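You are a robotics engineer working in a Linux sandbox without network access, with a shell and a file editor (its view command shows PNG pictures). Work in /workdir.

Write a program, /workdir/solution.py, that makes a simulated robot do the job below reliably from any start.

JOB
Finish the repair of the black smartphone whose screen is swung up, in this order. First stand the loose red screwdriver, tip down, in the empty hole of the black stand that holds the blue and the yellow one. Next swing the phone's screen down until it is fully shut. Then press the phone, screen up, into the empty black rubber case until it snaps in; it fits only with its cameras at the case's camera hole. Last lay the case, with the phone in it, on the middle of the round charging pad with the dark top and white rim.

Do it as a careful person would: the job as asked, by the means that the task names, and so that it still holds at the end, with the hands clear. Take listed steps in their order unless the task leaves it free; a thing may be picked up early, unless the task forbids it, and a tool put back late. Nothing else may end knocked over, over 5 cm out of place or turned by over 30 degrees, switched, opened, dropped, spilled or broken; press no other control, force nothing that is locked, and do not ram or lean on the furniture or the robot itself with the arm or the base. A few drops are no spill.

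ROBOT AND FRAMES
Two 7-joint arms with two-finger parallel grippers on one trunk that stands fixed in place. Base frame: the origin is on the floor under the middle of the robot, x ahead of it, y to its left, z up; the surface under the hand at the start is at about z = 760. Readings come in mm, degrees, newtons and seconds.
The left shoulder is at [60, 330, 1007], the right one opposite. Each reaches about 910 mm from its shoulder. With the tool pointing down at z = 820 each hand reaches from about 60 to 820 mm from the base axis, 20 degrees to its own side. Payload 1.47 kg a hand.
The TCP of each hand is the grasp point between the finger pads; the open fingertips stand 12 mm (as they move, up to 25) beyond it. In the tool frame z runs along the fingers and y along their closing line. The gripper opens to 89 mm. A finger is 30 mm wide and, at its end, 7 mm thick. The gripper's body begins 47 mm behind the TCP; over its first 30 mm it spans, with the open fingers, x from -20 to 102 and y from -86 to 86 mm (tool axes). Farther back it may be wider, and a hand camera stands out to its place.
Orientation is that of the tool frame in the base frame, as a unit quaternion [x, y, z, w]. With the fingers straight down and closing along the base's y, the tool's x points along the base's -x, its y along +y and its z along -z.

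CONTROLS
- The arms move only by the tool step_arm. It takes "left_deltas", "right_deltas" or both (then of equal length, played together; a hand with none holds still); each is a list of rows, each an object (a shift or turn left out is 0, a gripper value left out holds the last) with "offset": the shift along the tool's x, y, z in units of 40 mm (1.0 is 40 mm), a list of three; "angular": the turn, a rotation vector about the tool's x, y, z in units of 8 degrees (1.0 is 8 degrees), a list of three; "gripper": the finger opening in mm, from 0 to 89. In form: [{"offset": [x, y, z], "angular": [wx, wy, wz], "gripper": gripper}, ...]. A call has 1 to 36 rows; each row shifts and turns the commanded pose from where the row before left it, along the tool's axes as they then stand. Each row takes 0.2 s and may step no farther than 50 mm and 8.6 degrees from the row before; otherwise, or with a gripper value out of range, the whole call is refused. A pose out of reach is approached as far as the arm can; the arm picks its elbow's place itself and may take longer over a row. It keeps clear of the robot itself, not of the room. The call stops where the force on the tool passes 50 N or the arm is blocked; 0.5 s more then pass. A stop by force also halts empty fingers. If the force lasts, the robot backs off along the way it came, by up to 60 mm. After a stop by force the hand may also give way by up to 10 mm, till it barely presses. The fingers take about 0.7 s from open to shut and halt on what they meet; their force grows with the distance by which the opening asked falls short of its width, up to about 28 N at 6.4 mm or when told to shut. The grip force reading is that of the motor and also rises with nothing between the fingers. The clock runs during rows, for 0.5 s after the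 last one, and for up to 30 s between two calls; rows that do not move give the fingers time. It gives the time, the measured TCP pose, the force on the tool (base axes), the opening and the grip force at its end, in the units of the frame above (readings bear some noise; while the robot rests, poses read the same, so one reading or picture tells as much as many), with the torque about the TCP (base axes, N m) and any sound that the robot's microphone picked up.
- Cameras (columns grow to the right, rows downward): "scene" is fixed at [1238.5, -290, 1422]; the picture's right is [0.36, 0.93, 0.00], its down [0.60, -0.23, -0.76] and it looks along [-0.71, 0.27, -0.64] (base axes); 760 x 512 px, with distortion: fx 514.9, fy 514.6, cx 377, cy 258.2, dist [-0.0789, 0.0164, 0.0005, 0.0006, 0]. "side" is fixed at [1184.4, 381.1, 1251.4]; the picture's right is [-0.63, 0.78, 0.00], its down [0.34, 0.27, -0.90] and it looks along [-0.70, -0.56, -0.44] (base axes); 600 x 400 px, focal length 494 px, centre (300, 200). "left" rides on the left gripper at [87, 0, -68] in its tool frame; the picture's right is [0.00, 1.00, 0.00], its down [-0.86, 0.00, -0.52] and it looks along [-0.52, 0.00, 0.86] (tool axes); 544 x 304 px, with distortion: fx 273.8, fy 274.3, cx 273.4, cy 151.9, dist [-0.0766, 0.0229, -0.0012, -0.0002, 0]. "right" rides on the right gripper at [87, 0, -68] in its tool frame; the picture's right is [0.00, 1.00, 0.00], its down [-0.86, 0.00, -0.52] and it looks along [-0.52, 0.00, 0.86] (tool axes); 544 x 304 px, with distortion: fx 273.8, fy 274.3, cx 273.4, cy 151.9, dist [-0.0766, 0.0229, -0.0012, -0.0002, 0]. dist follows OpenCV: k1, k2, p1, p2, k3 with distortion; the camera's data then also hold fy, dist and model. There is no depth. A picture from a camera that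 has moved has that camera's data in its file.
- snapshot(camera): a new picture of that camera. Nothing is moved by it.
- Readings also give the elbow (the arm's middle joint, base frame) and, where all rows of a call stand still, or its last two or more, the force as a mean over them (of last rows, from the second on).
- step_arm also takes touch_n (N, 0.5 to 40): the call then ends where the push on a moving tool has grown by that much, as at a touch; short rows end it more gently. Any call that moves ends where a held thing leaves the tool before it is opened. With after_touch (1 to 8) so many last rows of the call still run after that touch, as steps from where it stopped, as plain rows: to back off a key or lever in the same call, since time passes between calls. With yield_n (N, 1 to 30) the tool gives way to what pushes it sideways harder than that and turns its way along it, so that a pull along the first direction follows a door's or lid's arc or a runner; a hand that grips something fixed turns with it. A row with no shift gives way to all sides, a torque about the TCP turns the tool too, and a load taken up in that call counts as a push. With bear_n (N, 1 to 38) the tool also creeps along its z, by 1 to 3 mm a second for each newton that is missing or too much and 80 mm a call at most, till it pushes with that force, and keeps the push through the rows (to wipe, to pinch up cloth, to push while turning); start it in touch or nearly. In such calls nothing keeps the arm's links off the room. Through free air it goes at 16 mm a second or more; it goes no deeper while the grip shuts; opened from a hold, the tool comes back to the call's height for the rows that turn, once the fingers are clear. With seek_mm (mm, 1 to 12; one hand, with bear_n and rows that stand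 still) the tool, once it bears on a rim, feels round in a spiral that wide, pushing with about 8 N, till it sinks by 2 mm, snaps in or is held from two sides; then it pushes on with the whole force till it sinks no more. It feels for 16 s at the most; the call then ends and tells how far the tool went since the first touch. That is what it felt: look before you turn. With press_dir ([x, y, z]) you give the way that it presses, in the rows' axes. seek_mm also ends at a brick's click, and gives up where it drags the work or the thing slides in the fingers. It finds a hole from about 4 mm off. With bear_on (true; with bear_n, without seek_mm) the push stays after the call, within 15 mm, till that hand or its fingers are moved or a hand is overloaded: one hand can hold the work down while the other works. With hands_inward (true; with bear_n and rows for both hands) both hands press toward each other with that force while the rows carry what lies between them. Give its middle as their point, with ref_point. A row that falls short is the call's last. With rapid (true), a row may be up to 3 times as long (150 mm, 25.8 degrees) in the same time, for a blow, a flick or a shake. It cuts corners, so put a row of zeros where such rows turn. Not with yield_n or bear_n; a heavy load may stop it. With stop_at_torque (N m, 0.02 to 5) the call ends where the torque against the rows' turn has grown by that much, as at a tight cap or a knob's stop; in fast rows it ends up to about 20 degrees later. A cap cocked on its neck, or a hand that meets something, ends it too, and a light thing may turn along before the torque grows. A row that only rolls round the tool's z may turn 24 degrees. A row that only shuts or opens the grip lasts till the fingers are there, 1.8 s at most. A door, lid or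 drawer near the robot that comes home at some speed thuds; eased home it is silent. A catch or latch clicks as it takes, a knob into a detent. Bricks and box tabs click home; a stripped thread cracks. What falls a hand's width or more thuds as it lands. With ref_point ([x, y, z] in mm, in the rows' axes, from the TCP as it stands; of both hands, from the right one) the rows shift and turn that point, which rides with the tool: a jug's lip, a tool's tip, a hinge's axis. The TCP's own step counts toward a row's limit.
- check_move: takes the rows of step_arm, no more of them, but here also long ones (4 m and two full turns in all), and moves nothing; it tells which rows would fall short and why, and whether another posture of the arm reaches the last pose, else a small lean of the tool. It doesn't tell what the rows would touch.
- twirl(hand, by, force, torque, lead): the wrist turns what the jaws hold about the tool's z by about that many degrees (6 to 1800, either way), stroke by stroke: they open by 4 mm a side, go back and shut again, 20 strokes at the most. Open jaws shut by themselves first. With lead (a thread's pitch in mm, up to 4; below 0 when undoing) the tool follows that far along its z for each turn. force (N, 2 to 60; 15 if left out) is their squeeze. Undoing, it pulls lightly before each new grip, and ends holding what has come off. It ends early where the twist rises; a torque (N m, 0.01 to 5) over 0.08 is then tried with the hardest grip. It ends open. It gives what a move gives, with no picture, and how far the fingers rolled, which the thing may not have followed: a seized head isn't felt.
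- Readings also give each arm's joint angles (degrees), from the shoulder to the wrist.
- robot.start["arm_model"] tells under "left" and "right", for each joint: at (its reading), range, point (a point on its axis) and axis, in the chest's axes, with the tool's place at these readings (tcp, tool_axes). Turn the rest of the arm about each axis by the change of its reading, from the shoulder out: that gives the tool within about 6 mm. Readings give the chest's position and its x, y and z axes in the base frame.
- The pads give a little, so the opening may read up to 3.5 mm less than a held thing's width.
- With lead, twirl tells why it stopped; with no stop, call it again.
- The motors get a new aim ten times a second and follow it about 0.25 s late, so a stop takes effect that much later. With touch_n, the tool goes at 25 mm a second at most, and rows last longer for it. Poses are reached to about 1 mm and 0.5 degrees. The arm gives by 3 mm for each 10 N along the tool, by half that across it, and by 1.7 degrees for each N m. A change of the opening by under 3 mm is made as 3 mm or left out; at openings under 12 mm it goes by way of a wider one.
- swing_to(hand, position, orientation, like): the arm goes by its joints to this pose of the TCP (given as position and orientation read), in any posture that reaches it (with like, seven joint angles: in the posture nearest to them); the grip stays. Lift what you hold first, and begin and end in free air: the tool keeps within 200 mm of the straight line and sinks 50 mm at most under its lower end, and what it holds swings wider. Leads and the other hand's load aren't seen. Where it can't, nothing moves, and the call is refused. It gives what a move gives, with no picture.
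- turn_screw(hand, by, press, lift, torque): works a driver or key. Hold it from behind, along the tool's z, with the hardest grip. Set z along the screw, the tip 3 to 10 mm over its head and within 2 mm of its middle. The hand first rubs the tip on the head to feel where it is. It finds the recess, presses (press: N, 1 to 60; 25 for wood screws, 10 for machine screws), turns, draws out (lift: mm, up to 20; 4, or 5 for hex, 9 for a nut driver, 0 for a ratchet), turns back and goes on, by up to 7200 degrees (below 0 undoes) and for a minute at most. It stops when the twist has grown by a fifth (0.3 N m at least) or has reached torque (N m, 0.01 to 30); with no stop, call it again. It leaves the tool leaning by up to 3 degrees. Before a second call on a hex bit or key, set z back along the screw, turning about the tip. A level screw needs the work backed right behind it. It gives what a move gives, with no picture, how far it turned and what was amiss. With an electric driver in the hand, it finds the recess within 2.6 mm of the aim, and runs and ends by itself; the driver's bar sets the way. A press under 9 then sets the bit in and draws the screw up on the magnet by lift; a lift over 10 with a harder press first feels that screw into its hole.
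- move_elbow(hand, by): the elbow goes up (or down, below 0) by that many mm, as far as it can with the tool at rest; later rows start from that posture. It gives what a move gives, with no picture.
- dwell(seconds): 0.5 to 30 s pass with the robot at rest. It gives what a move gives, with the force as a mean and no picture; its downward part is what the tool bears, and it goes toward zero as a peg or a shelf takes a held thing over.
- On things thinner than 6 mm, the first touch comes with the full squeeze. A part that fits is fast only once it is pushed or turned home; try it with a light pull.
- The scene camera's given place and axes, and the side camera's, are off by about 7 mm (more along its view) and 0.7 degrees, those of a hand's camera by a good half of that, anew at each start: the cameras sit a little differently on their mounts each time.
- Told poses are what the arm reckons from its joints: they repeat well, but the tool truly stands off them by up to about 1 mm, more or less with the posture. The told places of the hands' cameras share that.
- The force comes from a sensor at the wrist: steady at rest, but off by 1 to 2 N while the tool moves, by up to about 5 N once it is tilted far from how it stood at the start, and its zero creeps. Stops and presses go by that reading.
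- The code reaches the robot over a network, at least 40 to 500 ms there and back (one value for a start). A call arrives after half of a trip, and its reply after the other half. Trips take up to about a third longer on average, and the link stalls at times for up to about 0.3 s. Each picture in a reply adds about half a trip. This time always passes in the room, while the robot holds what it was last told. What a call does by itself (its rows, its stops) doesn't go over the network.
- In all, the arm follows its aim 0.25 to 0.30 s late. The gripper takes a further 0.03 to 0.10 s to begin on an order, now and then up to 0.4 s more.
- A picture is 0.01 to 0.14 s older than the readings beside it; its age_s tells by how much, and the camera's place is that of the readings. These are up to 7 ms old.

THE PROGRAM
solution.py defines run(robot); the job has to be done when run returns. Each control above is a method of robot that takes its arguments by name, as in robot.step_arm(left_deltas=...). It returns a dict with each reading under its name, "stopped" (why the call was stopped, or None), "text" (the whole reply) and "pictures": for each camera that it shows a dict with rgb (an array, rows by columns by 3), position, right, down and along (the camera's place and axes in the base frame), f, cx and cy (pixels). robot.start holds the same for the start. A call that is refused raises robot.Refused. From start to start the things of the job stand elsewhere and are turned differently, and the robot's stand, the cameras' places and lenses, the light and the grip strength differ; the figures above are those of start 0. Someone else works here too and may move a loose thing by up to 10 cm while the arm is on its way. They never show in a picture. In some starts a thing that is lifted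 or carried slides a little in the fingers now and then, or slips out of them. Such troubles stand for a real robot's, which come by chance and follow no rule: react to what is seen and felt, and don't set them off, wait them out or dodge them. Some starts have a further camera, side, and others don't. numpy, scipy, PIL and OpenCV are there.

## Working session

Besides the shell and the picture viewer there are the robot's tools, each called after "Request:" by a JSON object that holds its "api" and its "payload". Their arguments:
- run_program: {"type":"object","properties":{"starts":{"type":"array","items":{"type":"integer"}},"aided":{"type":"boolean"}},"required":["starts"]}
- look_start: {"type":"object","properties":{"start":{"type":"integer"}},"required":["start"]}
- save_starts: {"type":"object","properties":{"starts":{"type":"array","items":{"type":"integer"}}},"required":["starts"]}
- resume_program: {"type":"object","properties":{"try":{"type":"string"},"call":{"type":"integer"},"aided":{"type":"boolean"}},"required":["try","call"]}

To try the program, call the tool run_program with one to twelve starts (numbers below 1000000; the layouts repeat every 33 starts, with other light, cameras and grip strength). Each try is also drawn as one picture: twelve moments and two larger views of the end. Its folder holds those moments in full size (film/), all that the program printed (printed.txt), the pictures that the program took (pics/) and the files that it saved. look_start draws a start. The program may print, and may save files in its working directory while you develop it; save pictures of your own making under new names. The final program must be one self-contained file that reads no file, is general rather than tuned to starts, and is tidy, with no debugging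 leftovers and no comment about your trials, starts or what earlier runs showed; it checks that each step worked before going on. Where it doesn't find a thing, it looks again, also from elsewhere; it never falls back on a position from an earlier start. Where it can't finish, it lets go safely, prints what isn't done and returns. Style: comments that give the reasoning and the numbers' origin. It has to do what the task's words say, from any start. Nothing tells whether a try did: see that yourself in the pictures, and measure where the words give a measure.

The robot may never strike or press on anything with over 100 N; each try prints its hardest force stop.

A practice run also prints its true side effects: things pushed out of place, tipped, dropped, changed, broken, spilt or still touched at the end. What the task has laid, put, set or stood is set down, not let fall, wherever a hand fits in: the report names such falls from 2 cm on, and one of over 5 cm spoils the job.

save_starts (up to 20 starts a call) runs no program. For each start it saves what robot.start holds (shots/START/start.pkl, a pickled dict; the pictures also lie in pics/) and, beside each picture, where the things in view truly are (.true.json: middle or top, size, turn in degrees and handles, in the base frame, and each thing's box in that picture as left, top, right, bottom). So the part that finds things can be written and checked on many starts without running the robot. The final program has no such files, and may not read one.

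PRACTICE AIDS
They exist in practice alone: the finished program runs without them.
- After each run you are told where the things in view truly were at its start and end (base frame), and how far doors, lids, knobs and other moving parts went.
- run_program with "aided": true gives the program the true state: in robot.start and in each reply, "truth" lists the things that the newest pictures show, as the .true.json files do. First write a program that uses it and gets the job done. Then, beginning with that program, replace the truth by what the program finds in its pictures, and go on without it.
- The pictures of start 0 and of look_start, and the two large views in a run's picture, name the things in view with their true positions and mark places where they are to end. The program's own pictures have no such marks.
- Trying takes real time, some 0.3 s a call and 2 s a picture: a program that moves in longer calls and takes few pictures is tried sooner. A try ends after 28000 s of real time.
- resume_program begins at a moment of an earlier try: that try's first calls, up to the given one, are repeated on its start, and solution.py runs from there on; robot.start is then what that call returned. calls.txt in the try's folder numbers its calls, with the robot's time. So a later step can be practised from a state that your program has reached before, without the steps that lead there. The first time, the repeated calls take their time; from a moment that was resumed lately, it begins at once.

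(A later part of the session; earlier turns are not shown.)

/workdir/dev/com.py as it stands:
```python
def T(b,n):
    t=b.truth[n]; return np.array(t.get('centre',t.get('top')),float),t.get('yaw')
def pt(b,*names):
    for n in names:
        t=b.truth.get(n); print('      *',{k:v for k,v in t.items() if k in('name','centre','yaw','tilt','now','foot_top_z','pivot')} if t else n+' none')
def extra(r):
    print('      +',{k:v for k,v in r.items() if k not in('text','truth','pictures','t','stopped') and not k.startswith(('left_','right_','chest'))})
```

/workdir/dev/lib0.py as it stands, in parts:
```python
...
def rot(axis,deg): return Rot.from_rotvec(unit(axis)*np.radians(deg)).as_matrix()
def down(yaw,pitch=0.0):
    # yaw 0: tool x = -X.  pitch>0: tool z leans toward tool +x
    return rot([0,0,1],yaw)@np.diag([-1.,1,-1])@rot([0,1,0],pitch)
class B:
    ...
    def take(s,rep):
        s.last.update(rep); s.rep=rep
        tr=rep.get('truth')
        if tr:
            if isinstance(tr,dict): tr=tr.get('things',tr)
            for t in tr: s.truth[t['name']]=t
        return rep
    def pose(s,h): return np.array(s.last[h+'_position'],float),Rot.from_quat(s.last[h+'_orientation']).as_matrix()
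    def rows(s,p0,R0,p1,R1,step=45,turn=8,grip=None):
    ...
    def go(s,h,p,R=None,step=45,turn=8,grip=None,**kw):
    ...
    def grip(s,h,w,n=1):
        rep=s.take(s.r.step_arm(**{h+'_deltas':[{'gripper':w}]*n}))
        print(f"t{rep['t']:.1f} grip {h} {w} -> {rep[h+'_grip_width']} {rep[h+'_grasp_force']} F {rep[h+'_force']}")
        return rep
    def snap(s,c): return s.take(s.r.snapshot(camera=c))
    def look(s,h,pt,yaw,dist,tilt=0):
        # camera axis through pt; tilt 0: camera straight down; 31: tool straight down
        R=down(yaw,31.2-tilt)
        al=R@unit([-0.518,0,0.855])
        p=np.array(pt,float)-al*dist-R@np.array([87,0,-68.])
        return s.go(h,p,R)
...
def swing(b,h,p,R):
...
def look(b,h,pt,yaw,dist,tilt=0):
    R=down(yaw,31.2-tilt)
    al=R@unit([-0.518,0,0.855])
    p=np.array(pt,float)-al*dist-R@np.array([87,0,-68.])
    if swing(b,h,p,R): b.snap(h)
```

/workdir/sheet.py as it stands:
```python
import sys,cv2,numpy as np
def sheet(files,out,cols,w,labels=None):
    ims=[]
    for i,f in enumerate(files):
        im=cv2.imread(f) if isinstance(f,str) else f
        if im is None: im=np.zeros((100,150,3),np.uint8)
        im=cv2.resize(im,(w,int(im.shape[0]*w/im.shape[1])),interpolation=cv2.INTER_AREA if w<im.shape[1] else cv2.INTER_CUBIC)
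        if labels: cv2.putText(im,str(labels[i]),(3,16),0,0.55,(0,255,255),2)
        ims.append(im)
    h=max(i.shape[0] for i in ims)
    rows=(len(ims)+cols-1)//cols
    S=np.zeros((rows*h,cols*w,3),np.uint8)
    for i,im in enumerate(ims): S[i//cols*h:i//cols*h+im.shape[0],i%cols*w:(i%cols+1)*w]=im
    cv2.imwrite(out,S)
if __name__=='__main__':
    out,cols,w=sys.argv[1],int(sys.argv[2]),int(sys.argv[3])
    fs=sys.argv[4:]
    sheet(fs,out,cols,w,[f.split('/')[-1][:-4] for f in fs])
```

View /workdir/v/a.png

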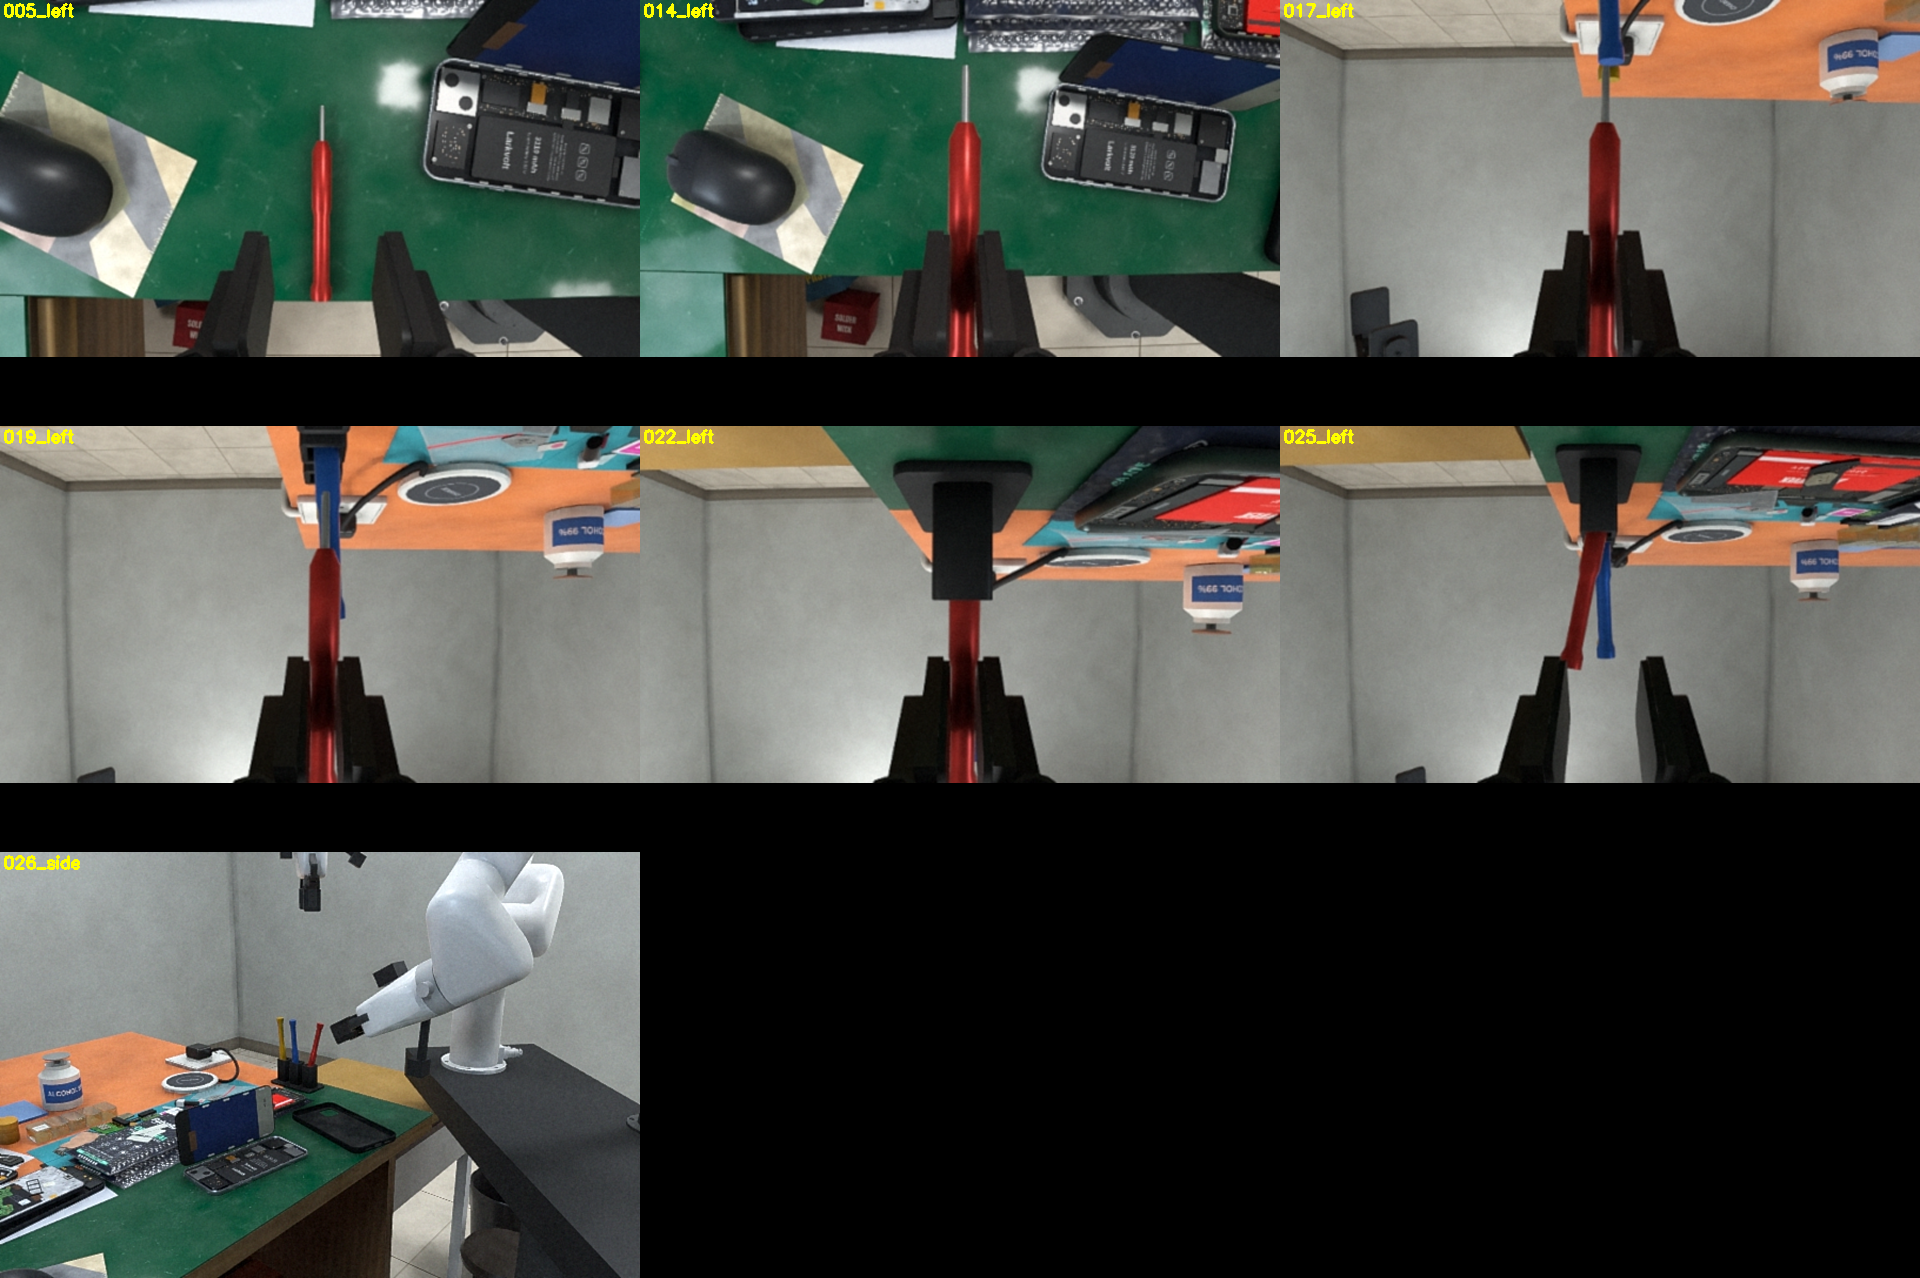

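```bash
cd /workdir; cat >> dev/com.py <<'E'
import builtins
_log=open('log.txt','w')
def print(*a,**k):
    builtins.print(*a,file=_log,flush=True)
def hv(deg): return np.array([np.cos(np.radians(deg)),np.sin(np.radians(deg)),0])
def path(b,h,pts,R,**kw):
    p0,R0=b.pose(h);rows=[]
    for p in pts:
        rows+=b.rows(p0,R0,p,R);p0,R0=p,R
    r=b.take(b.r.step_arm(**{h+'_deltas':rows},**kw));print(' path',r[h+'_position'],r[h+'_force'],r['stopped']);extra(r);return r
def extra(r):
    print('      +',{k:v for k,v in r.items() if k not in('text','truth','pictures','t','stopped') and not k.startswith(('left','right','chest'))})
E
cat > dev/e4.py <<'E'
def run(robot):
    b=B(robot); Z=np.array([0,0,1.])
    swing(b,'right',[380,-420,1050],down(0))
    h='left'
    R=down(37)
    swing(b,h,[577,82,930],R); b.snap(h)
    c,yw=T(b,'black smartphone'); u=-hv(yw); v=np.cross(u,Z)
    piv=np.array(b.truth['phone screen']['pivot']); piv=piv+u*((c-piv)@u)
    b.grip(h,0)
    def at(th,r=58): return piv-v*r*np.cos(np.radians(th))+Z*(r*np.sin(np.radians(th))+23.8)+v*9
    b.go(h,at(125)+Z*60,R); b.go(h,at(125),R); pt(b,'phone screen','black smartphone')
    for a0 in (120,90,60,30):
        path(b,h,[at(t) for t in range(a0,max(a0-30,9),-5)],R); pt(b,'phone screen','black smartphone')
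    b.snap('side')
    r=b.go(h,b.pose(h)[0]-Z*15,R,step=2,touch_n=3); extra(r); pt(b,'phone screen','black smartphone')
    for f in (5,10,15,20,28,36):
        r=b.take(robot.step_arm(left_deltas=[{}]*5,bear_n=f)); print('bear',f,r[h+'_position'],r[h+'_force']); extra(r); pt(b,'phone screen','black smartphone')
    b.go(h,b.pose(h)[0]+Z*100,R); pt(b,'phone screen','black smartphone')
    b.grip(h,89)
    look(b,h,c,127,200)
    look(b,h,c,37,200,31)
    cc,cy=T(b,'black phone case'); R1=down(cy+180)
    look(b,h,cc,cy+180,200,31); pt(b,'black phone case')
    cc,cy=T(b,'black phone case'); R1=down(cy+180)
    c,yw=T(b,'black smartphone'); R=down(yw+180); u=-hv(yw)
    p=c-u*3; p[2]=760+17.6+2
    swing(b,h,p+Z*90,R); b.snap(h); b.grip(h,84)
    b.go(h,p+Z*15,R); b.go(h,p,R,step=3,touch_n=4); b.snap(h)
    b.grip(h,0); pt(b,'phone screen','black smartphone','phone power key'); b.snap(h)
    p0,R0=b.pose(h); c,yw=T(b,'black smartphone'); off=R0.T@(c-p0); print('off',off)
    b.go(h,p+Z*40,R,step=15); pt(b,'phone screen','black smartphone'); b.snap(h)
    p1=cc-R1@off; p1[2]=p[2]+40
    b.go(h,p1,R1,step=25); b.snap(h); pt(b,'black smartphone','black phone case')
    p1[2]=p[2]+16; b.go(h,p1,R1,step=10); b.snap(h); pt(b,'black smartphone','black phone case')
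    r=b.go(h,p1-Z*16,R1,step=1,touch_n=3); extra(r); b.snap(h); pt(b,'black smartphone','black phone case')
    b.grip(h,80); pt(b,'black smartphone','black phone case')
    b.go(h,p1+Z*60,R1); b.snap(h); b.snap('side'); b.grip(h,20)
    b.go(h,p1+Z*10,R1); r=b.go(h,p1-Z*16,R1,step=1,touch_n=3); extra(r);pt(b,'black smartphone','black phone case')
    for f in (5,10,15,20,28,36):
        r=b.take(robot.step_arm(left_deltas=[{}]*5,bear_n=f)); print('bear',f,r[h+'_position'],r[h+'_force']); extra(r); pt(b,'black smartphone','black phone case')
    b.go(h,p1+Z*80,R1); b.grip(h,89); b.snap(h); b.snap('side'); pt(b,'black smartphone','black phone case')
E
cat > dev/show.sh <<'E'
#!/bin/bash
R=${1:-$(ls -dt runs/* | head -1)}
sed -e "s/ q \[[^]]*\]//; s/pics \[\]//; s/like \[[^]]*\]//; s/'name': //; s/\.0\b//g; s/'//g; s/stop None//; s/the force on the tool changed.*/TOUCH/" $R/log.txt | grep -v '+ {}' | cut -c1-200
E
chmod +x dev/show.sh; cat dev/lib0.py dev/kin0.py dev/com.py dev/e4.py > solution.py
```

```text
(no output)
```

Request:
{"api": "run_program", "payload": {"starts": [0], "aided": true}}

```text
start 0: the program ran to its end; ended at 81 s after 59 calls; force stops 0; side effects: none; picture: runs/008_start0/film.png
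truly, at the start (base frame, mm): red precision screwdriver middle [643.0, 205.0, 766.0], turned -135.0 degrees; front driver stand hole top [475.0, -178.0, 764.0], turned -135.0 degrees; phone screen middle [600.0, 52.0, 804.0], turned to 95.0 degrees (shut 0.0, open 115.0); black phone case middle [418.0, -40.0, 765.0], turned -94.0 degrees; charging pad top [676.0, -218.0, 770.0], turned 144.0 degrees; blue precision screwdriver middle [498.0, -198.0, 819.0], turned -135.0 degrees; yellow precision screwdriver middle [518.0, -218.0, 819.0], turned -135.0 degrees; black driver stand middle [495.0, -198.0, 781.0], turned -135.0 degrees; black speaker module middle [560.0, -87.0, 772.0], turned 163.0 degrees; grey loudspeaker middle [579.0, -155.0, 763.0], turned -135.0 degrees; red phone battery middle [557.0, -84.0, 768.0], turned -139.0 degrees; opened phone middle [564.0, -92.0, 767.0], turned -139.0 degrees; flat screen pouch middle [564.0, -91.0, 762.0], turned -134.0 degrees; clear zip bag middle [598.0, -166.0, 765.0], its own corners [[550.0, -114.0, 775.0], [528.0, -184.0, 767.0], [647.0, -219.0, 761.0], [668.0, -148.0, 762.0]], 100% lying open; wireless charging pad cord middle [632.0, -247.0, 782.0]; black sub board middle [614.0, -133.0, 762.0], turned -135.0 degrees
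truly, at the end (base frame, mm): red precision screwdriver middle [643.0, 205.0, 766.0], turned -135.0 degrees; front driver stand hole top [475.0, -178.0, 764.0], turned -135.0 degrees; phone screen middle [418.0, -40.0, 769.0], turned to -0.0 degrees (shut 0.0, open 115.0); black phone case middle [418.0, -40.0, 765.0], turned -94.0 degrees; charging pad top [676.0, -218.0, 770.0], turned 144.0 degrees; black smartphone middle [418.0, -40.0, 765.0], turned -94.0 degrees; case side button middle [459.0, -15.0, 765.0], slid to -0.0 (shut 0.0, open 1.0); red phone battery middle [557.0, -84.0, 768.0], turned -139.0 degrees; black speaker module middle [560.0, -87.0, 772.0], turned 163.0 degrees; blue precision screwdriver middle [498.0, -198.0, 819.0], turned -135.0 degrees; flat screen pouch middle [564.0, -91.0, 762.0], turned -134.0 degrees; opened phone middle [564.0, -92.0, 767.0], turned -139.0 degrees; black driver stand middle [495.0, -198.0, 781.0], turned -135.0 degrees; yellow precision screwdriver middle [518.0, -218.0, 819.0], turned -135.0 degrees; grey loudspeaker middle [579.0, -155.0, 763.0], turned -135.0 degrees; clear zip bag middle [598.0, -166.0, 765.0], its own corners [[550.0, -114.0, 775.0], [528.0, -184.0, 767.0], [647.0, -219.0, 761.0], [668.0, -148.0, 762.0]], 100% lying open
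truly, parts that move: phone screen turns from 0 (shut) to 115 (open) degrees: 95 at the start, -0 to 95 on the way, -0 at the end; battery connector turns from 0 (shut) to 45 (open) degrees: 0 at the start, 0 to 0 on the way, 0 at the end; screen connector turns from 0 (shut) to 45 (open) degrees: 0 at the start, 0 to 0 on the way, 0 at the end; case side button slides from 0 (shut) to 1 (open) mm: -0 at the start, -0 to -0 on the way, -0 at the end
```

```bash
cd /workdir; dev/show.sh; R=$(ls -dt runs/* | head -1);python3 sheet.py v/a.png 3 640 $(ls $R/pics/*_left.png | tail -n +3)
```

```text
t2.3 swing right [ 380 -420 1050] err [ 0.   0.6 -0.1] 0.11  
t4.5 swing left [577  82 930] err [ 0.1 -0.3  0.1] 0.18  
t6.3 grip left 0 -> 0 22.6 F [0, -0.3, -0.1]
t7.4 go left [623.86  19.81 899.31] err [0.34 0.39 0.59] 0.18 F [-0.2, -0.4, 0.2] w 0  
t8.7 go left [623.86  19.81 839.31] err [-0.56 -0.21 -0.21] 0.48 F [0.1, -0.4, 0] w 0  
      * {phone screen, centre: [600, 52, 804], pivot: [599, 54, 768], now: 95}
      * {black smartphone, centre: [577, 82, 763], yaw: -143, tilt: 0, foot_top_z: [760, 766]}
 path [607, 42, 849.7] [0, -0.4, 0] None
      * {phone screen, centre: [599, 54, 804], pivot: [599, 54, 768], now: 91}
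      * {black smartphone, centre: [577, 82, 763], yaw: -143, tilt: 0, foot_top_z: [760, 766]}
 path [588.8, 65.9, 844.6] [0.1, -0.5, -0.1] None
      * {phone screen, centre: [581, 78, 787], pivot: [599, 54, 768], now: 34.1}
      * {black smartphone, centre: [577, 82, 763], yaw: -143, tilt: 0, foot_top_z: [760, 766]}
 path [575.6, 84.6, 824.9] [-0.2, -0.5, 0] None
      * {phone screen, centre: [577, 82, 769], pivot: [599, 54, 768], now: 2.3}
      * {black smartphone, centre: [577, 82, 763], yaw: -143, tilt: 0, foot_top_z: [760, 766]}
 path [569.8, 91.8, 801.6] [0.1, -0.1, 0.1] None
      * {phone screen, centre: [577, 82, 768], pivot: [599, 54, 768], now: 2.1}
      * {black smartphone, centre: [577, 82, 763], yaw: -143, tilt: 0, foot_top_z: [760, 766]}
t18.8 go left [569.8  91.8 786.6] err [-0.3 -0.2  7.2] 0.20 F [-0.1, 0.1, 1.7] w 0 stop stopped in row 7 (left hand): TOUCH
      + {stopped in row 7 (left hand): "TOUCH
      * {phone screen, centre: [577, 82, 768], pivot: [599, 54, 768], now: 1.7}
      * {black smartphone, centre: [577, 82, 763], yaw: -143, tilt: 0, foot_top_z: [760, 766]}
bear 5 [569.5, 91.6, 793.3] [-1.8, 0.9, 4.7]
      * {phone screen, centre: [577, 82, 768], pivot: [599, 54, 768], now: 1.3}
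      * {black smartphone, centre: [577, 82, 763], yaw: -143, tilt: 0, foot_top_z: [760, 766]}
bear 10 [569.9, 91.2, 792.3] [-2.1, 1.1, 9.4]
      + {heard: click}
      * {phone screen, centre: [578, 82, 767], pivot: [599, 54, 768], now: -0}
      * {black smartphone, centre: [578, 82, 763], yaw: -143, tilt: 0, foot_top_z: [760, 766]}
bear 15 [570, 91.2, 792.3] [-5.1, 2.2, 14.8]
      * {phone screen, centre: [578, 82, 767], pivot: [599, 54, 768], now: -0}
      * {black smartphone, centre: [578, 82, 763], yaw: -143, tilt: 0, foot_top_z: [760, 766]}
bear 20 [570, 91.2, 792.2] [-7.6, 3.4, 20.2]
      * {phone screen, centre: [578, 82, 767], pivot: [599, 54, 768], now: -0}
      * {black smartphone, centre: [578, 82, 763], yaw: -143, tilt: 0, foot_top_z: [760, 766]}
bear 28 [570.2, 91.2, 792.1] [-11.7, 5.2, 27.8]
      * {phone screen, centre: [578, 82, 767], pivot: [599, 54, 768], now: -0}
      * {black smartphone, centre: [578, 82, 763], yaw: -143, tilt: 0, foot_top_z: [760, 766]}
bear 36 [570.3, 91.1, 792.1] [-15.7, 6.8, 35]
      * {phone screen, centre: [578, 82, 767], pivot: [599, 54, 768], now: -0}
      * {black smartphone, centre: [578, 82, 763], yaw: -143, tilt: 0, foot_top_z: [760, 766]}
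t30.6 go left [570.3  91.1 892.1] err [ -0.4   0.9 -19.1] 0.38 F [0, -0.2, 0.1] w 0  
      * {phone screen, centre: [578, 82, 767], pivot: [599, 54, 768], now: -0}
      * {black smartphone, centre: [578, 82, 763], yaw: -143, tilt: 0, foot_top_z: [760, 766]}
t32 grip left 89 -> 88.8 0 F [0.3, -0.2, 0.1]
t34 swing left [553.43 113.27 859.77] err [-0.13  0.03  0.33] 0.37  
t36.5 swing left [564.    72.21 866.11] err [-0.4   0.19  0.29] 0.25  
t39.2 swing left [416.86 -56.23 868.11] err [-0.66 -0.27  0.09] 0.19  
      * {black phone case, centre: [418, -40, 765], yaw: -94, tilt: 0, foot_top_z: [760, 770]}
t42 swing left [575.6   80.19 869.6 ] err [-0.2   0.01  0.  ] 0.32  
t43.4 grip left 84 -> 84 0 F [-0.3, -0.4, 0.1]
t44.7 go left [575.6   80.19 794.6 ] err [ 0.1   0.61 -0.1 ] 0.23 F [0.1, 0.2, 0] w 84  
t46.4 go left [575.6   80.19 779.6 ] err [ 0.2  -0.19 -0.2 ] 0.23 F [0.1, 0.2, 0.3] w 84  
t48.3 grip left 0 -> 71.6 27.6 F [-0.5, -0.6, 0.2]
      * {phone screen, centre: [578, 81, 767], pivot: [599, 53, 768], now: -0}
      * {black smartphone, centre: [578, 81, 763], yaw: -143, tilt: 0, foot_top_z: [760, 766]}
      * phone power key none
off [-2.89 -0.62 16.71]
t50.3 go left [575.6   80.19 819.6 ] err [ 0.5  -0.29  0.  ] 0.20 F [-0.1, -0.1, -1.7] w 71.6  
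      * {phone screen, centre: [579, 82, 807], pivot: [600, 53, 808], now: -0}
      * {black smartphone, centre: [579, 82, 803], yaw: -143, tilt: 0, foot_top_z: [800, 806]}
t53.1 go left [417.18 -42.84 819.6 ] err [0.12 0.84 0.1 ] 0.47 F [0.3, -0.3, -1.6] w 71.6  
      * {black smartphone, centre: [417, -40, 803], yaw: -94, tilt: 1, foot_top_z: [799, 807]}
      * {black phone case, centre: [418, -40, 765], yaw: -94, tilt: 0, foot_top_z: [760, 770]}
t54.7 go left [417.18 -42.84 795.6 ] err [-0.28 -0.36  0.7 ] 0.27 F [-0.2, -0.4, -1.7] w 71.6  
      * {black smartphone, centre: [418, -40, 779], yaw: -94, tilt: 0, foot_top_z: [776, 782]}
      * {black phone case, centre: [418, -40, 765], yaw: -94, tilt: 0, foot_top_z: [760, 770]}
t57.6 go left [417.18 -42.84 779.6 ] err [ 0.62 -0.46  8.7 ] 0.18 F [0.1, 0.2, -0.3] w 71.6 stop stopped in row 9 (left hand): TOUCH
      + {stopped in row 9 (left hand): "TOUCH
      * {black smartphone, centre: [418, -40, 772], yaw: -94, tilt: 0, foot_top_z: [769, 775]}
      * {black phone case, centre: [418, -40, 765], yaw: -94, tilt: 0, foot_top_z: [760, 770]}
t59.1 grip left 80 -> 80 0.1 F [0.3, -0.1, 0.1]
      * {black smartphone, centre: [418, -40, 765], yaw: -94, tilt: 0, foot_top_z: [761, 768]}
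      * {black phone case, centre: [418, -40, 765], yaw: -94, tilt: 0, foot_top_z: [760, 770]}
t60.2 go left [417.18 -42.84 855.6 ] err [-1.78  0.34 -0.2 ] 0.36 F [-0.2, -0.2, -0.2] w 80  
t62.1 grip left 20 -> 19.6 0.1 F [0, -0.1, 0.2]
t63.2 go left [417.18 -42.84 805.6 ] err [ 0.32 -0.16  0.  ] 0.29 F [-0.1, 0.2, 0.1] w 19.6  
t66.5 go left [417.18 -42.84 779.6 ] err [ 0.42  0.04 15.3 ] 0.27 F [-0.4, -0.1, 1] w 19.6 stop stopped in row 13 (left hand): TOUCH
      + {heard: snap, stopped in row 13 (left hand): "TOUCH
      * {black smartphone, centre: [418, -40, 765], yaw: -94, tilt: 0, foot_top_z: [762, 768]}
      * {black phone case, centre: [418, -40, 765], yaw: -94, tilt: 0, foot_top_z: [760, 770]}
bear 5 [417.9, -43, 794.8] [-1.8, 1.4, 4.7]
      * {black smartphone, centre: [418, -40, 765], yaw: -94, tilt: 0, foot_top_z: [762, 768]}
      * {black phone case, centre: [418, -40, 765], yaw: -94, tilt: 0, foot_top_z: [760, 770]}
bear 10 [418.3, -43, 794.4] [-3.3, 3.5, 10.4]
      * {black smartphone, centre: [418, -40, 765], yaw: -94, tilt: 0, foot_top_z: [762, 768]}
      * {black phone case, centre: [418, -40, 765], yaw: -94, tilt: 0, foot_top_z: [760, 770]}
bear 15 [418.3, -43, 794.3] [-3.9, 4.7, 15.4]
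      * {black smartphone, centre: [418, -40, 765], yaw: -94, tilt: 0, foot_top_z: [762, 768]}
      * {black phone case, centre: [418, -40, 765], yaw: -94, tilt: 0, foot_top_z: [760, 770]}
bear 20 [418.6, -43, 794.2] [-5.6, 6.3, 19.6]
      * {black smartphone, centre: [418, -40, 765], yaw: -94, tilt: 0, foot_top_z: [762, 768]}
      * {black phone case, centre: [418, -40, 765], yaw: -94, tilt: 0, foot_top_z: [760, 770]}
bear 28 [420, -43.6, 794.3] [-6.2, 7.7, 26.7]
      * {black smartphone, centre: [418, -40, 765], yaw: -94, tilt: 0, foot_top_z: [762, 768]}
      * {black phone case, centre: [418, -40, 765], yaw: -94, tilt: 0, foot_top_z: [760, 770]}
bear 36 [420.4, -43.7, 794.2] [-8.9, 11.1, 36.9]
      * {black smartphone, centre: [418, -40, 765], yaw: -94, tilt: 0, foot_top_z: [762, 768]}
      * {black phone case, centre: [418, -40, 765], yaw: -94, tilt: 0, foot_top_z: [760, 770]}
t78.5 go left [417.18 -42.84 875.6 ] err [ -2.98   0.84 -28.2 ] 0.16 F [-0.2, 0.1, 0.1] w 19.6 stop stopped in row 2 (left hand): the held thing left the tool; the commanded pose is now the measured o
t80.1 grip left 89 -> 88.4 0.1 F [-0.1, -0.2, 0]
      * {black smartphone, centre: [418, -40, 765], yaw: -94, tilt: 0, foot_top_z: [762, 768]}
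      * {black phone case, centre: [418, -40, 765], yaw: -94, tilt: 0, foot_top_z: [760, 770]}
```

View /workdir/v/a.png

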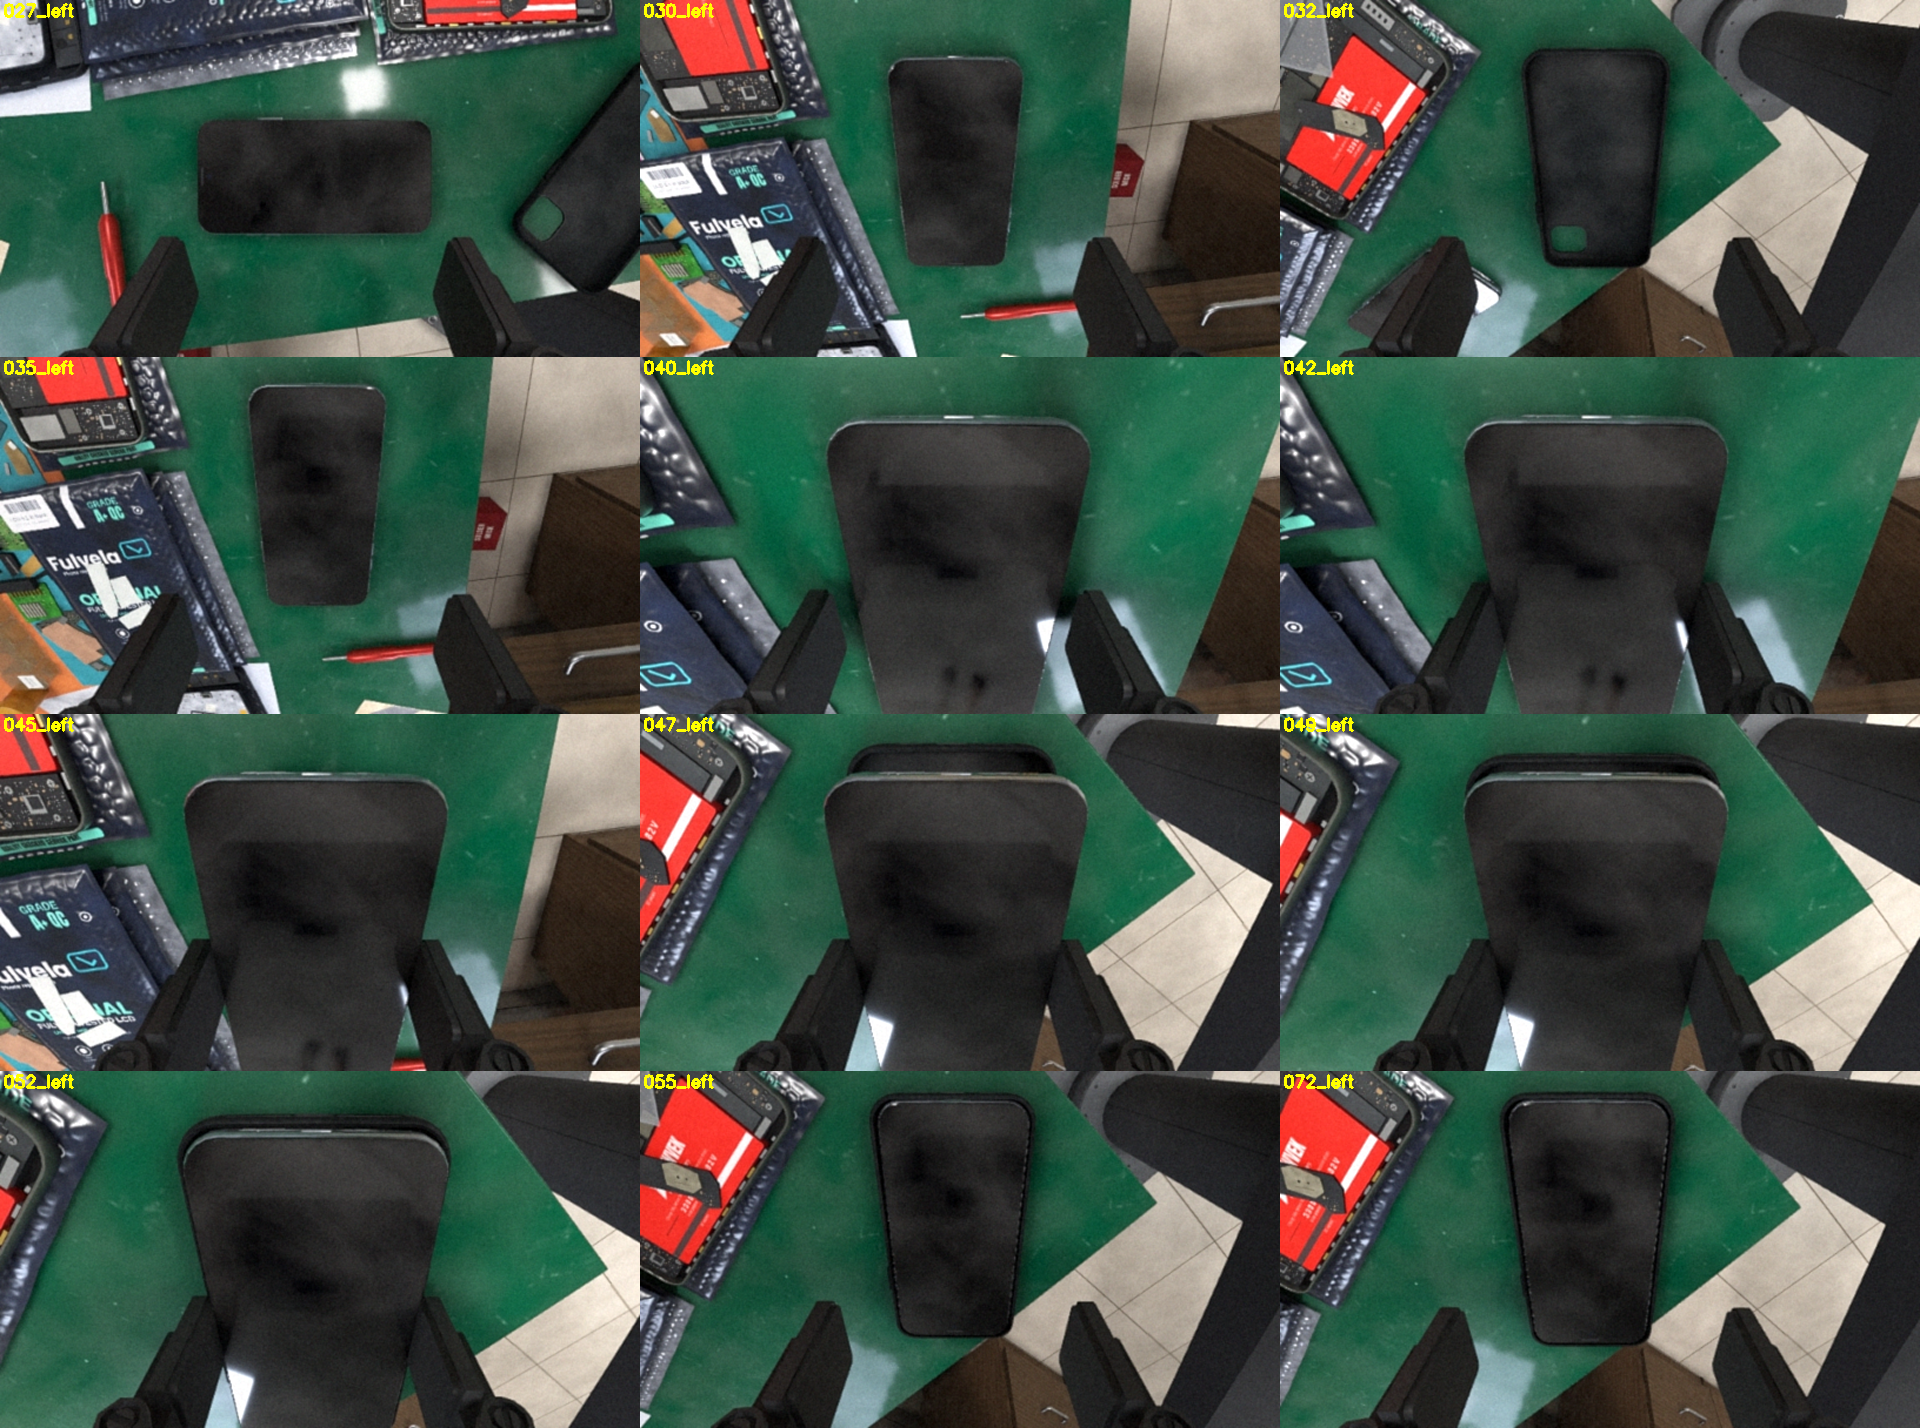

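```bash
cd /workdir; cat > dev/vis0.py <<'E'
import numpy as np, cv2, json, pickle
def project(c,P):
    d=np.asarray(P,float)-np.array(c['position']); z=d@np.array(c['along']); x=d@np.array(c['right'])/z; y=d@np.array(c['down'])/z
    k=c.get('dist',[0]*5); r2=x*x+y*y; f=1+k[0]*r2+k[1]*r2*r2+k[4]*r2**3
    xd=x*f+2*k[2]*x*y+k[3]*(r2+2*x*x); yd=y*f+k[2]*(r2+2*y*y)+2*k[3]*x*y
    return np.stack([c['cx']+c['f']*xd,c['cy']+c.get('fy',c['f'])*yd],-1)
def ortho(c,im,ctr,half,res,z):
    g=np.arange(-half,half,res); Y,X=np.meshgrid(ctr[1]-g,ctr[0]-g)
    uv=project(c,np.stack([X,Y,0*X+z],-1)).astype(np.float32)
    return cv2.remap(im,uv[...,0],uv[...,1],cv2.INTER_CUBIC)
def truth(s):
    T={}
    for c in ['scene','left','right','side']:
        try:
            for t in json.load(open(f'shots/{s}/pics/000_{c}.true.json'))['things']: T[t['name']]=t
        except FileNotFoundError: pass
    return T
E
python3 - <<'E'
import sys; sys.path.insert(0,'dev')
from vis0 import *
from sheet import sheet
ims=[];L=[]
for s in range(33):
    T=truth(s); d=pickle.load(open(f'shots/{s}/start.pkl','rb')); p=T['charging pad']['top']
    best=None
    for n,c in d['pictures'].items():
        uv=project(c,p); h,w=c['rgb'].shape[:2]
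        if not(30<uv[0]<w-30 and 30<uv[1]<h-30) or n in('left','right'): continue
        v=np.array(c['position'])-p; sc=v[2]/np.linalg.norm(v)**1.3
        if best is None or sc>best[0]: best=(sc,c)
    ims.append(ortho(best[1],best[1]['rgb'][...,::-1],p,150,1,770)); L.append(s)
    c=T.get('wireless charging pad cord')
    if c: print(s,np.array(c['corners'][:3])[:,:2].astype(int).ravel()-np.tile(np.array(p[:2],int),3),np.array(c['corners'][:3])[:,2],c['top_z'])
sheet(ims,'v/a.png',7,272,L)
E
```

```text
0 [ -25 -107  -40   35  -51   36] [783. 766. 772.] 791.0
4 [ -25 -108  -55   23  -66   20] [783. 767. 773.] 795.0
11 [ -25 -108  -52   -3  -78   -3] [783. 765. 772.] 800.0
12 [ -25 -107  -42   31  -54   34] [783. 766. 772.] 792.0
16 [ -25 -107  -37   37  -49   37] [783. 766. 772.] 791.0
18 [ 63 -43 -59  16 -59  14] [783. 778. 784.] 801.0
23 [  4 -83 -36  45 -43  44] [783. 771. 783.] 800.0
25 [ -22 -103  -26   46  -30   48] [783. 766. 772.] 791.0
27 [ -25 -106  -34   41  -44   39] [783. 766. 772.] 790.0
30 [ -23 -106   51   21   39   27] [783. 767. 766.] 791.0
```

View /workdir/v/a.png

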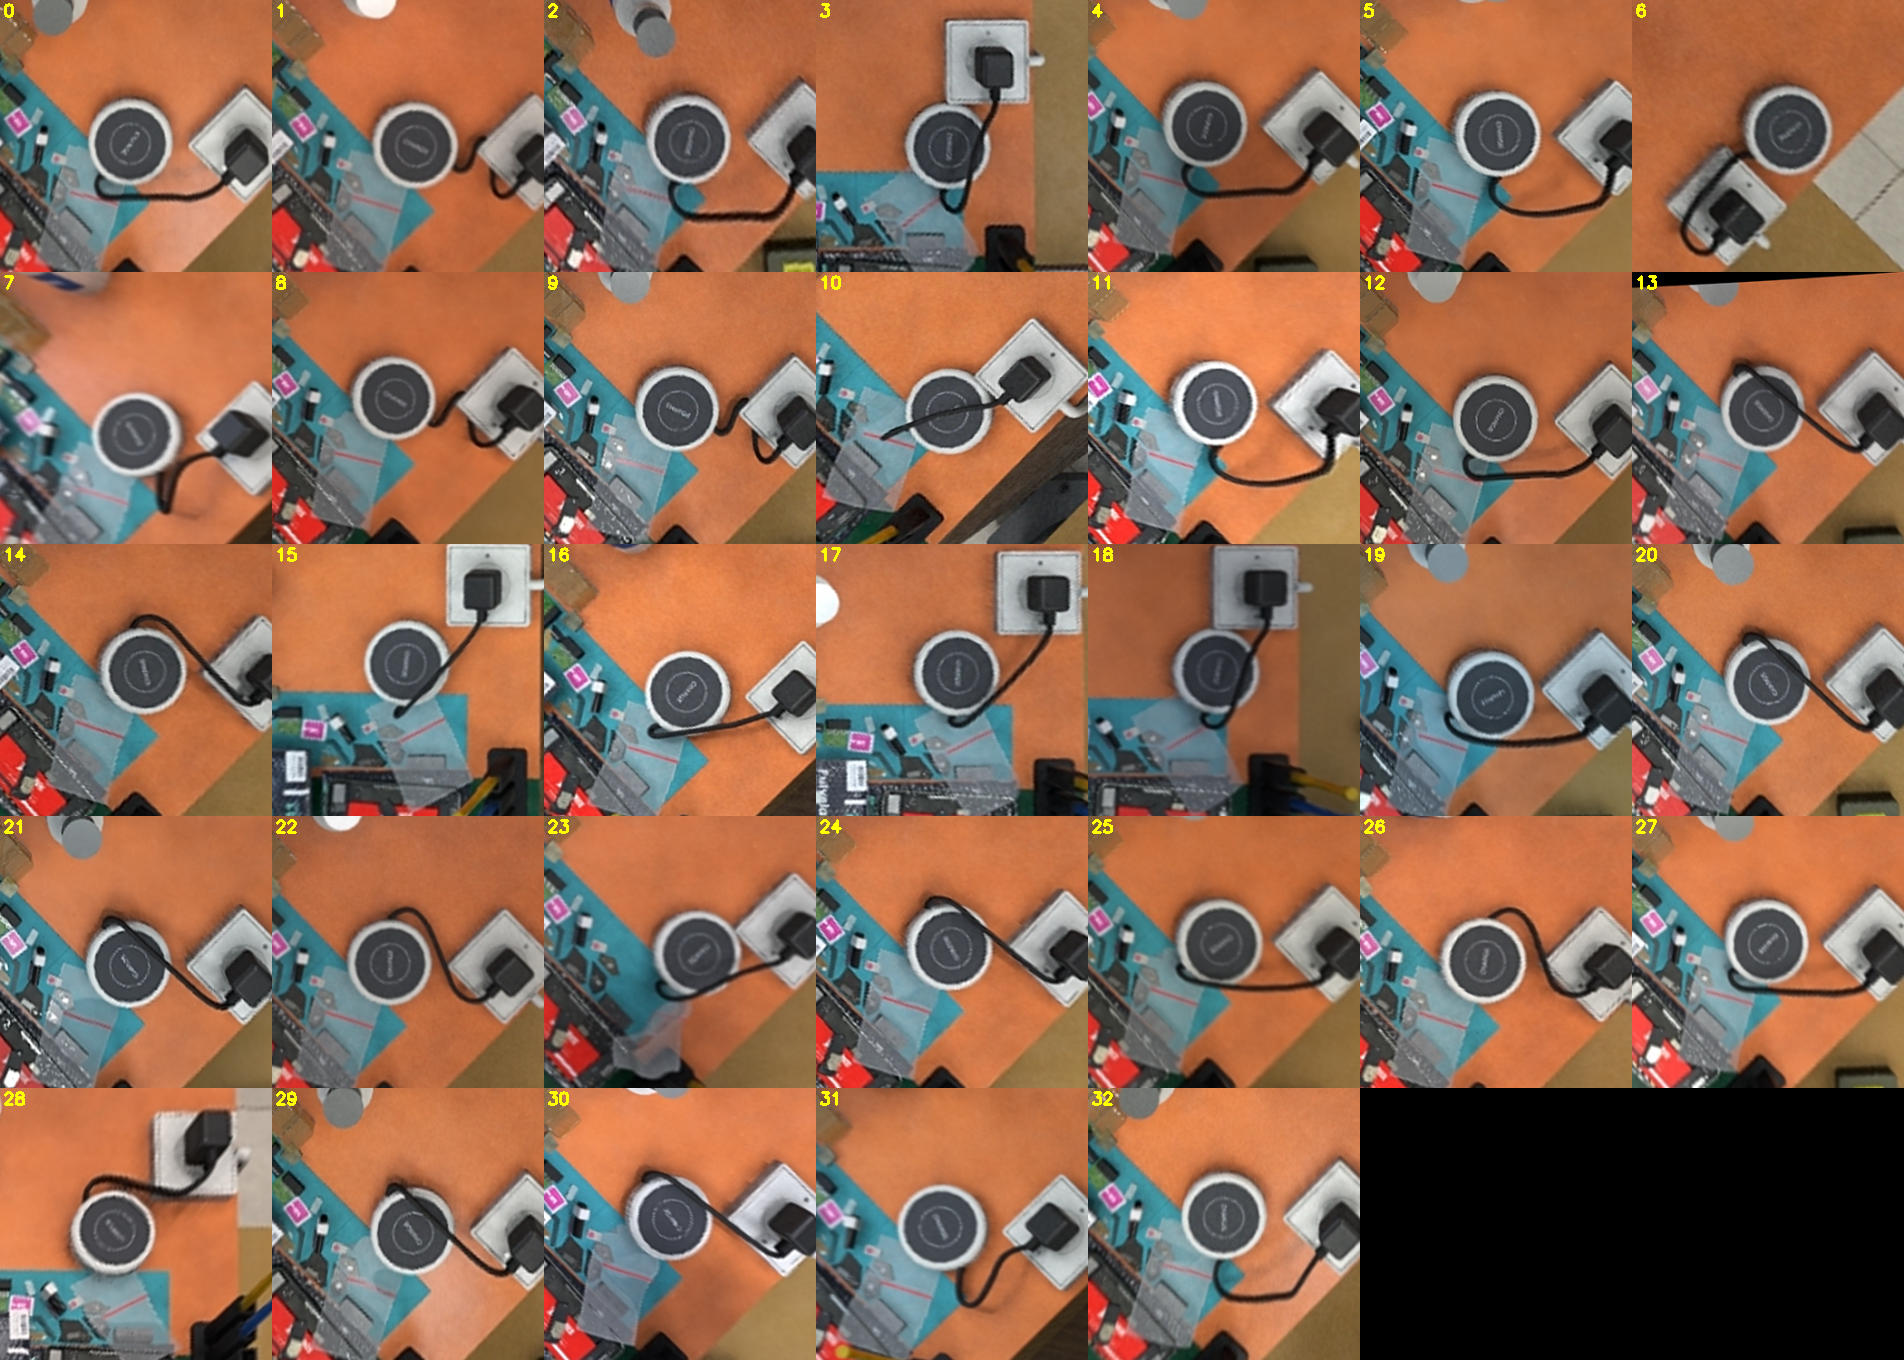

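```bash
cd /workdir; sed -n 34,44p runs/008_start0/calls.txt; cat > dev/e5.py <<'E'
def run(robot):
    b=B(robot); Z=np.array([0,0,1.]); h='left'
    pH,R1=b.pose(h); pH[2]=797
    def st(): 
        for n in('black smartphone','black phone case'):
            t=b.truth[n]; print('     ',n,t['centre'],t['yaw'],t['tilt'],t['foot_top_z'])
    b.go(h,pH); st()
    for dx,dy,dw in [(4,0,0),(0,4,0),(0,0,4),(3,0,0),(0,3,0),(0,0,3),(2,0,0),(0,2,0),(0,0,2),(1,0,0),(0,1,0),(0,0,1)]:
        cc,cy=T(b,'black phone case'); c,yw=T(b,'black smartphone'); p0,R0=b.pose(h)
        R=rot(Z,cy-yw+dw)@R0; p=cc+hv(cy)*dx+hv(cy+90)*dy-R@(R0.T@(c-p0)); p[2]=795
        print('TRIAL',dx,dy,dw)
        b.go(h,p,R); b.go(h,p-Z*14,R,step=1,touch_n=3); st(); pl=b.pose(h)[0]
        b.grip(h,80); b.take(robot.dwell(seconds=1)); st(); b.snap(h)
        t=b.truth['black smartphone']
        if t['centre'][2]<770:
            b.go(h,p+Z*60); b.snap(h); b.grip(h,0); b.go(h,p+Z*8); r=b.go(h,p-Z*14,step=1,touch_n=3); extra(r); st()
            for f in (10,20,35):
                r=b.take(robot.step_arm(left_deltas=[{}]*5,bear_n=f)); print('bear',f,r[h+'_position'],r[h+'_force']); extra(r); st()
            b.go(h,p+Z*80);b.snap(h)
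            break
        b.grip(h,0); b.go(h,pl+Z*12,step=6); st()
E
cat dev/lib0.py dev/kin0.py dev/com.py dev/e5.py > solution.py; grep -n . runs/008_start0/calls.txt | sed -n 30,42p >/dev/null
```

```text
34 48.5 s snapshot
35 50.3 s step_arm
36 50.5 s snapshot
37 53.1 s step_arm
38 53.2 s snapshot
39 54.7 s step_arm
40 54.9 s snapshot
41 57.6 s step_arm
42 57.9 s snapshot
43 59.1 s step_arm
44 60.2 s step_arm
```

Request:
{"api": "resume_program", "payload": {"try": "008_start0", "call": 39, "aided": true}}

```text
start 0: the program ran to its end; ended at 75 s after 16 calls; force stops 0; side effects: none; picture: runs/009_start0/film.png
truly, at the start (base frame, mm): red precision screwdriver middle [643.0, 205.0, 766.0], turned -135.0 degrees; front driver stand hole top [475.0, -178.0, 764.0], turned -135.0 degrees; phone screen middle [600.0, 52.0, 804.0], turned to 95.0 degrees (shut 0.0, open 115.0); black phone case middle [418.0, -40.0, 765.0], turned -94.0 degrees; charging pad top [676.0, -218.0, 770.0], turned 144.0 degrees; blue precision screwdriver middle [498.0, -198.0, 819.0], turned -135.0 degrees; yellow precision screwdriver middle [518.0, -218.0, 819.0], turned -135.0 degrees; black driver stand middle [495.0, -198.0, 781.0], turned -135.0 degrees; black speaker module middle [560.0, -87.0, 772.0], turned 163.0 degrees; grey loudspeaker middle [579.0, -155.0, 763.0], turned -135.0 degrees; red phone battery middle [557.0, -84.0, 768.0], turned -139.0 degrees; opened phone middle [564.0, -92.0, 767.0], turned -139.0 degrees; flat screen pouch middle [564.0, -91.0, 762.0], turned -134.0 degrees; clear zip bag middle [598.0, -166.0, 765.0], its own corners [[550.0, -114.0, 775.0], [528.0, -184.0, 767.0], [647.0, -219.0, 761.0],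 [668.0, -148.0, 762.0]], 100% lying open; wireless charging pad cord middle [632.0, -247.0, 782.0]; black sub board middle [614.0, -133.0, 762.0], turned -135.0 degrees
truly, at the end (base frame, mm): red precision screwdriver middle [643.0, 205.0, 766.0], turned -135.0 degrees; front driver stand hole top [475.0, -178.0, 764.0], turned -135.0 degrees; phone screen middle [419.0, -47.0, 773.0], turned to -0.0 degrees (shut 0.0, open 115.0); black phone case middle [419.0, -41.0, 765.0], turned -93.0 degrees; charging pad top [676.0, -218.0, 770.0], turned 144.0 degrees; black phone battery middle [410.0, -49.0, 769.0], turned -93.0 degrees; black smartphone middle [419.0, -47.0, 769.0], turned -93.0 degrees; battery connector middle [437.0, -62.0, 771.0], turned to 0.0 degrees (shut 0.0, open 45.0); screen connector middle [438.0, -40.0, 769.0], turned to 0.0 degrees (shut 0.0, open 45.0); case side button middle [459.0, -15.0, 765.0], slid to -0.0 (shut 0.0, open 1.0); red phone battery middle [557.0, -84.0, 768.0], turned -139.0 degrees; black speaker module middle [560.0, -87.0, 772.0], turned 163.0 degrees; blue precision screwdriver middle [498.0, -198.0, 819.0], turned -135.0 degrees; flat screen pouch middle [564.0, -91.0, 762.0], turned -134.0 degrees; opened phone middle [564.0, -92.0, 767.0], turned -139.0 degrees; black driver stand middle [495.0, -198.0, 781.0], turned -135.0 degrees
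truly, parts that move: phone screen turns from 0 (shut) to 115 (open) degrees: 95 at the start, -0 to 95 on the way, -0 at the end; battery connector turns from 0 (shut) to 45 (open) degrees: 0 at the start, 0 to 0 on the way, 0 at the end; screen connector turns from 0 (shut) to 45 (open) degrees: 0 at the start, 0 to 0 on the way, 0 at the end; case side button slides from 0 (shut) to 1 (open) mm: -0 at the start, -0 to -0 on the way, -0 at the end
```

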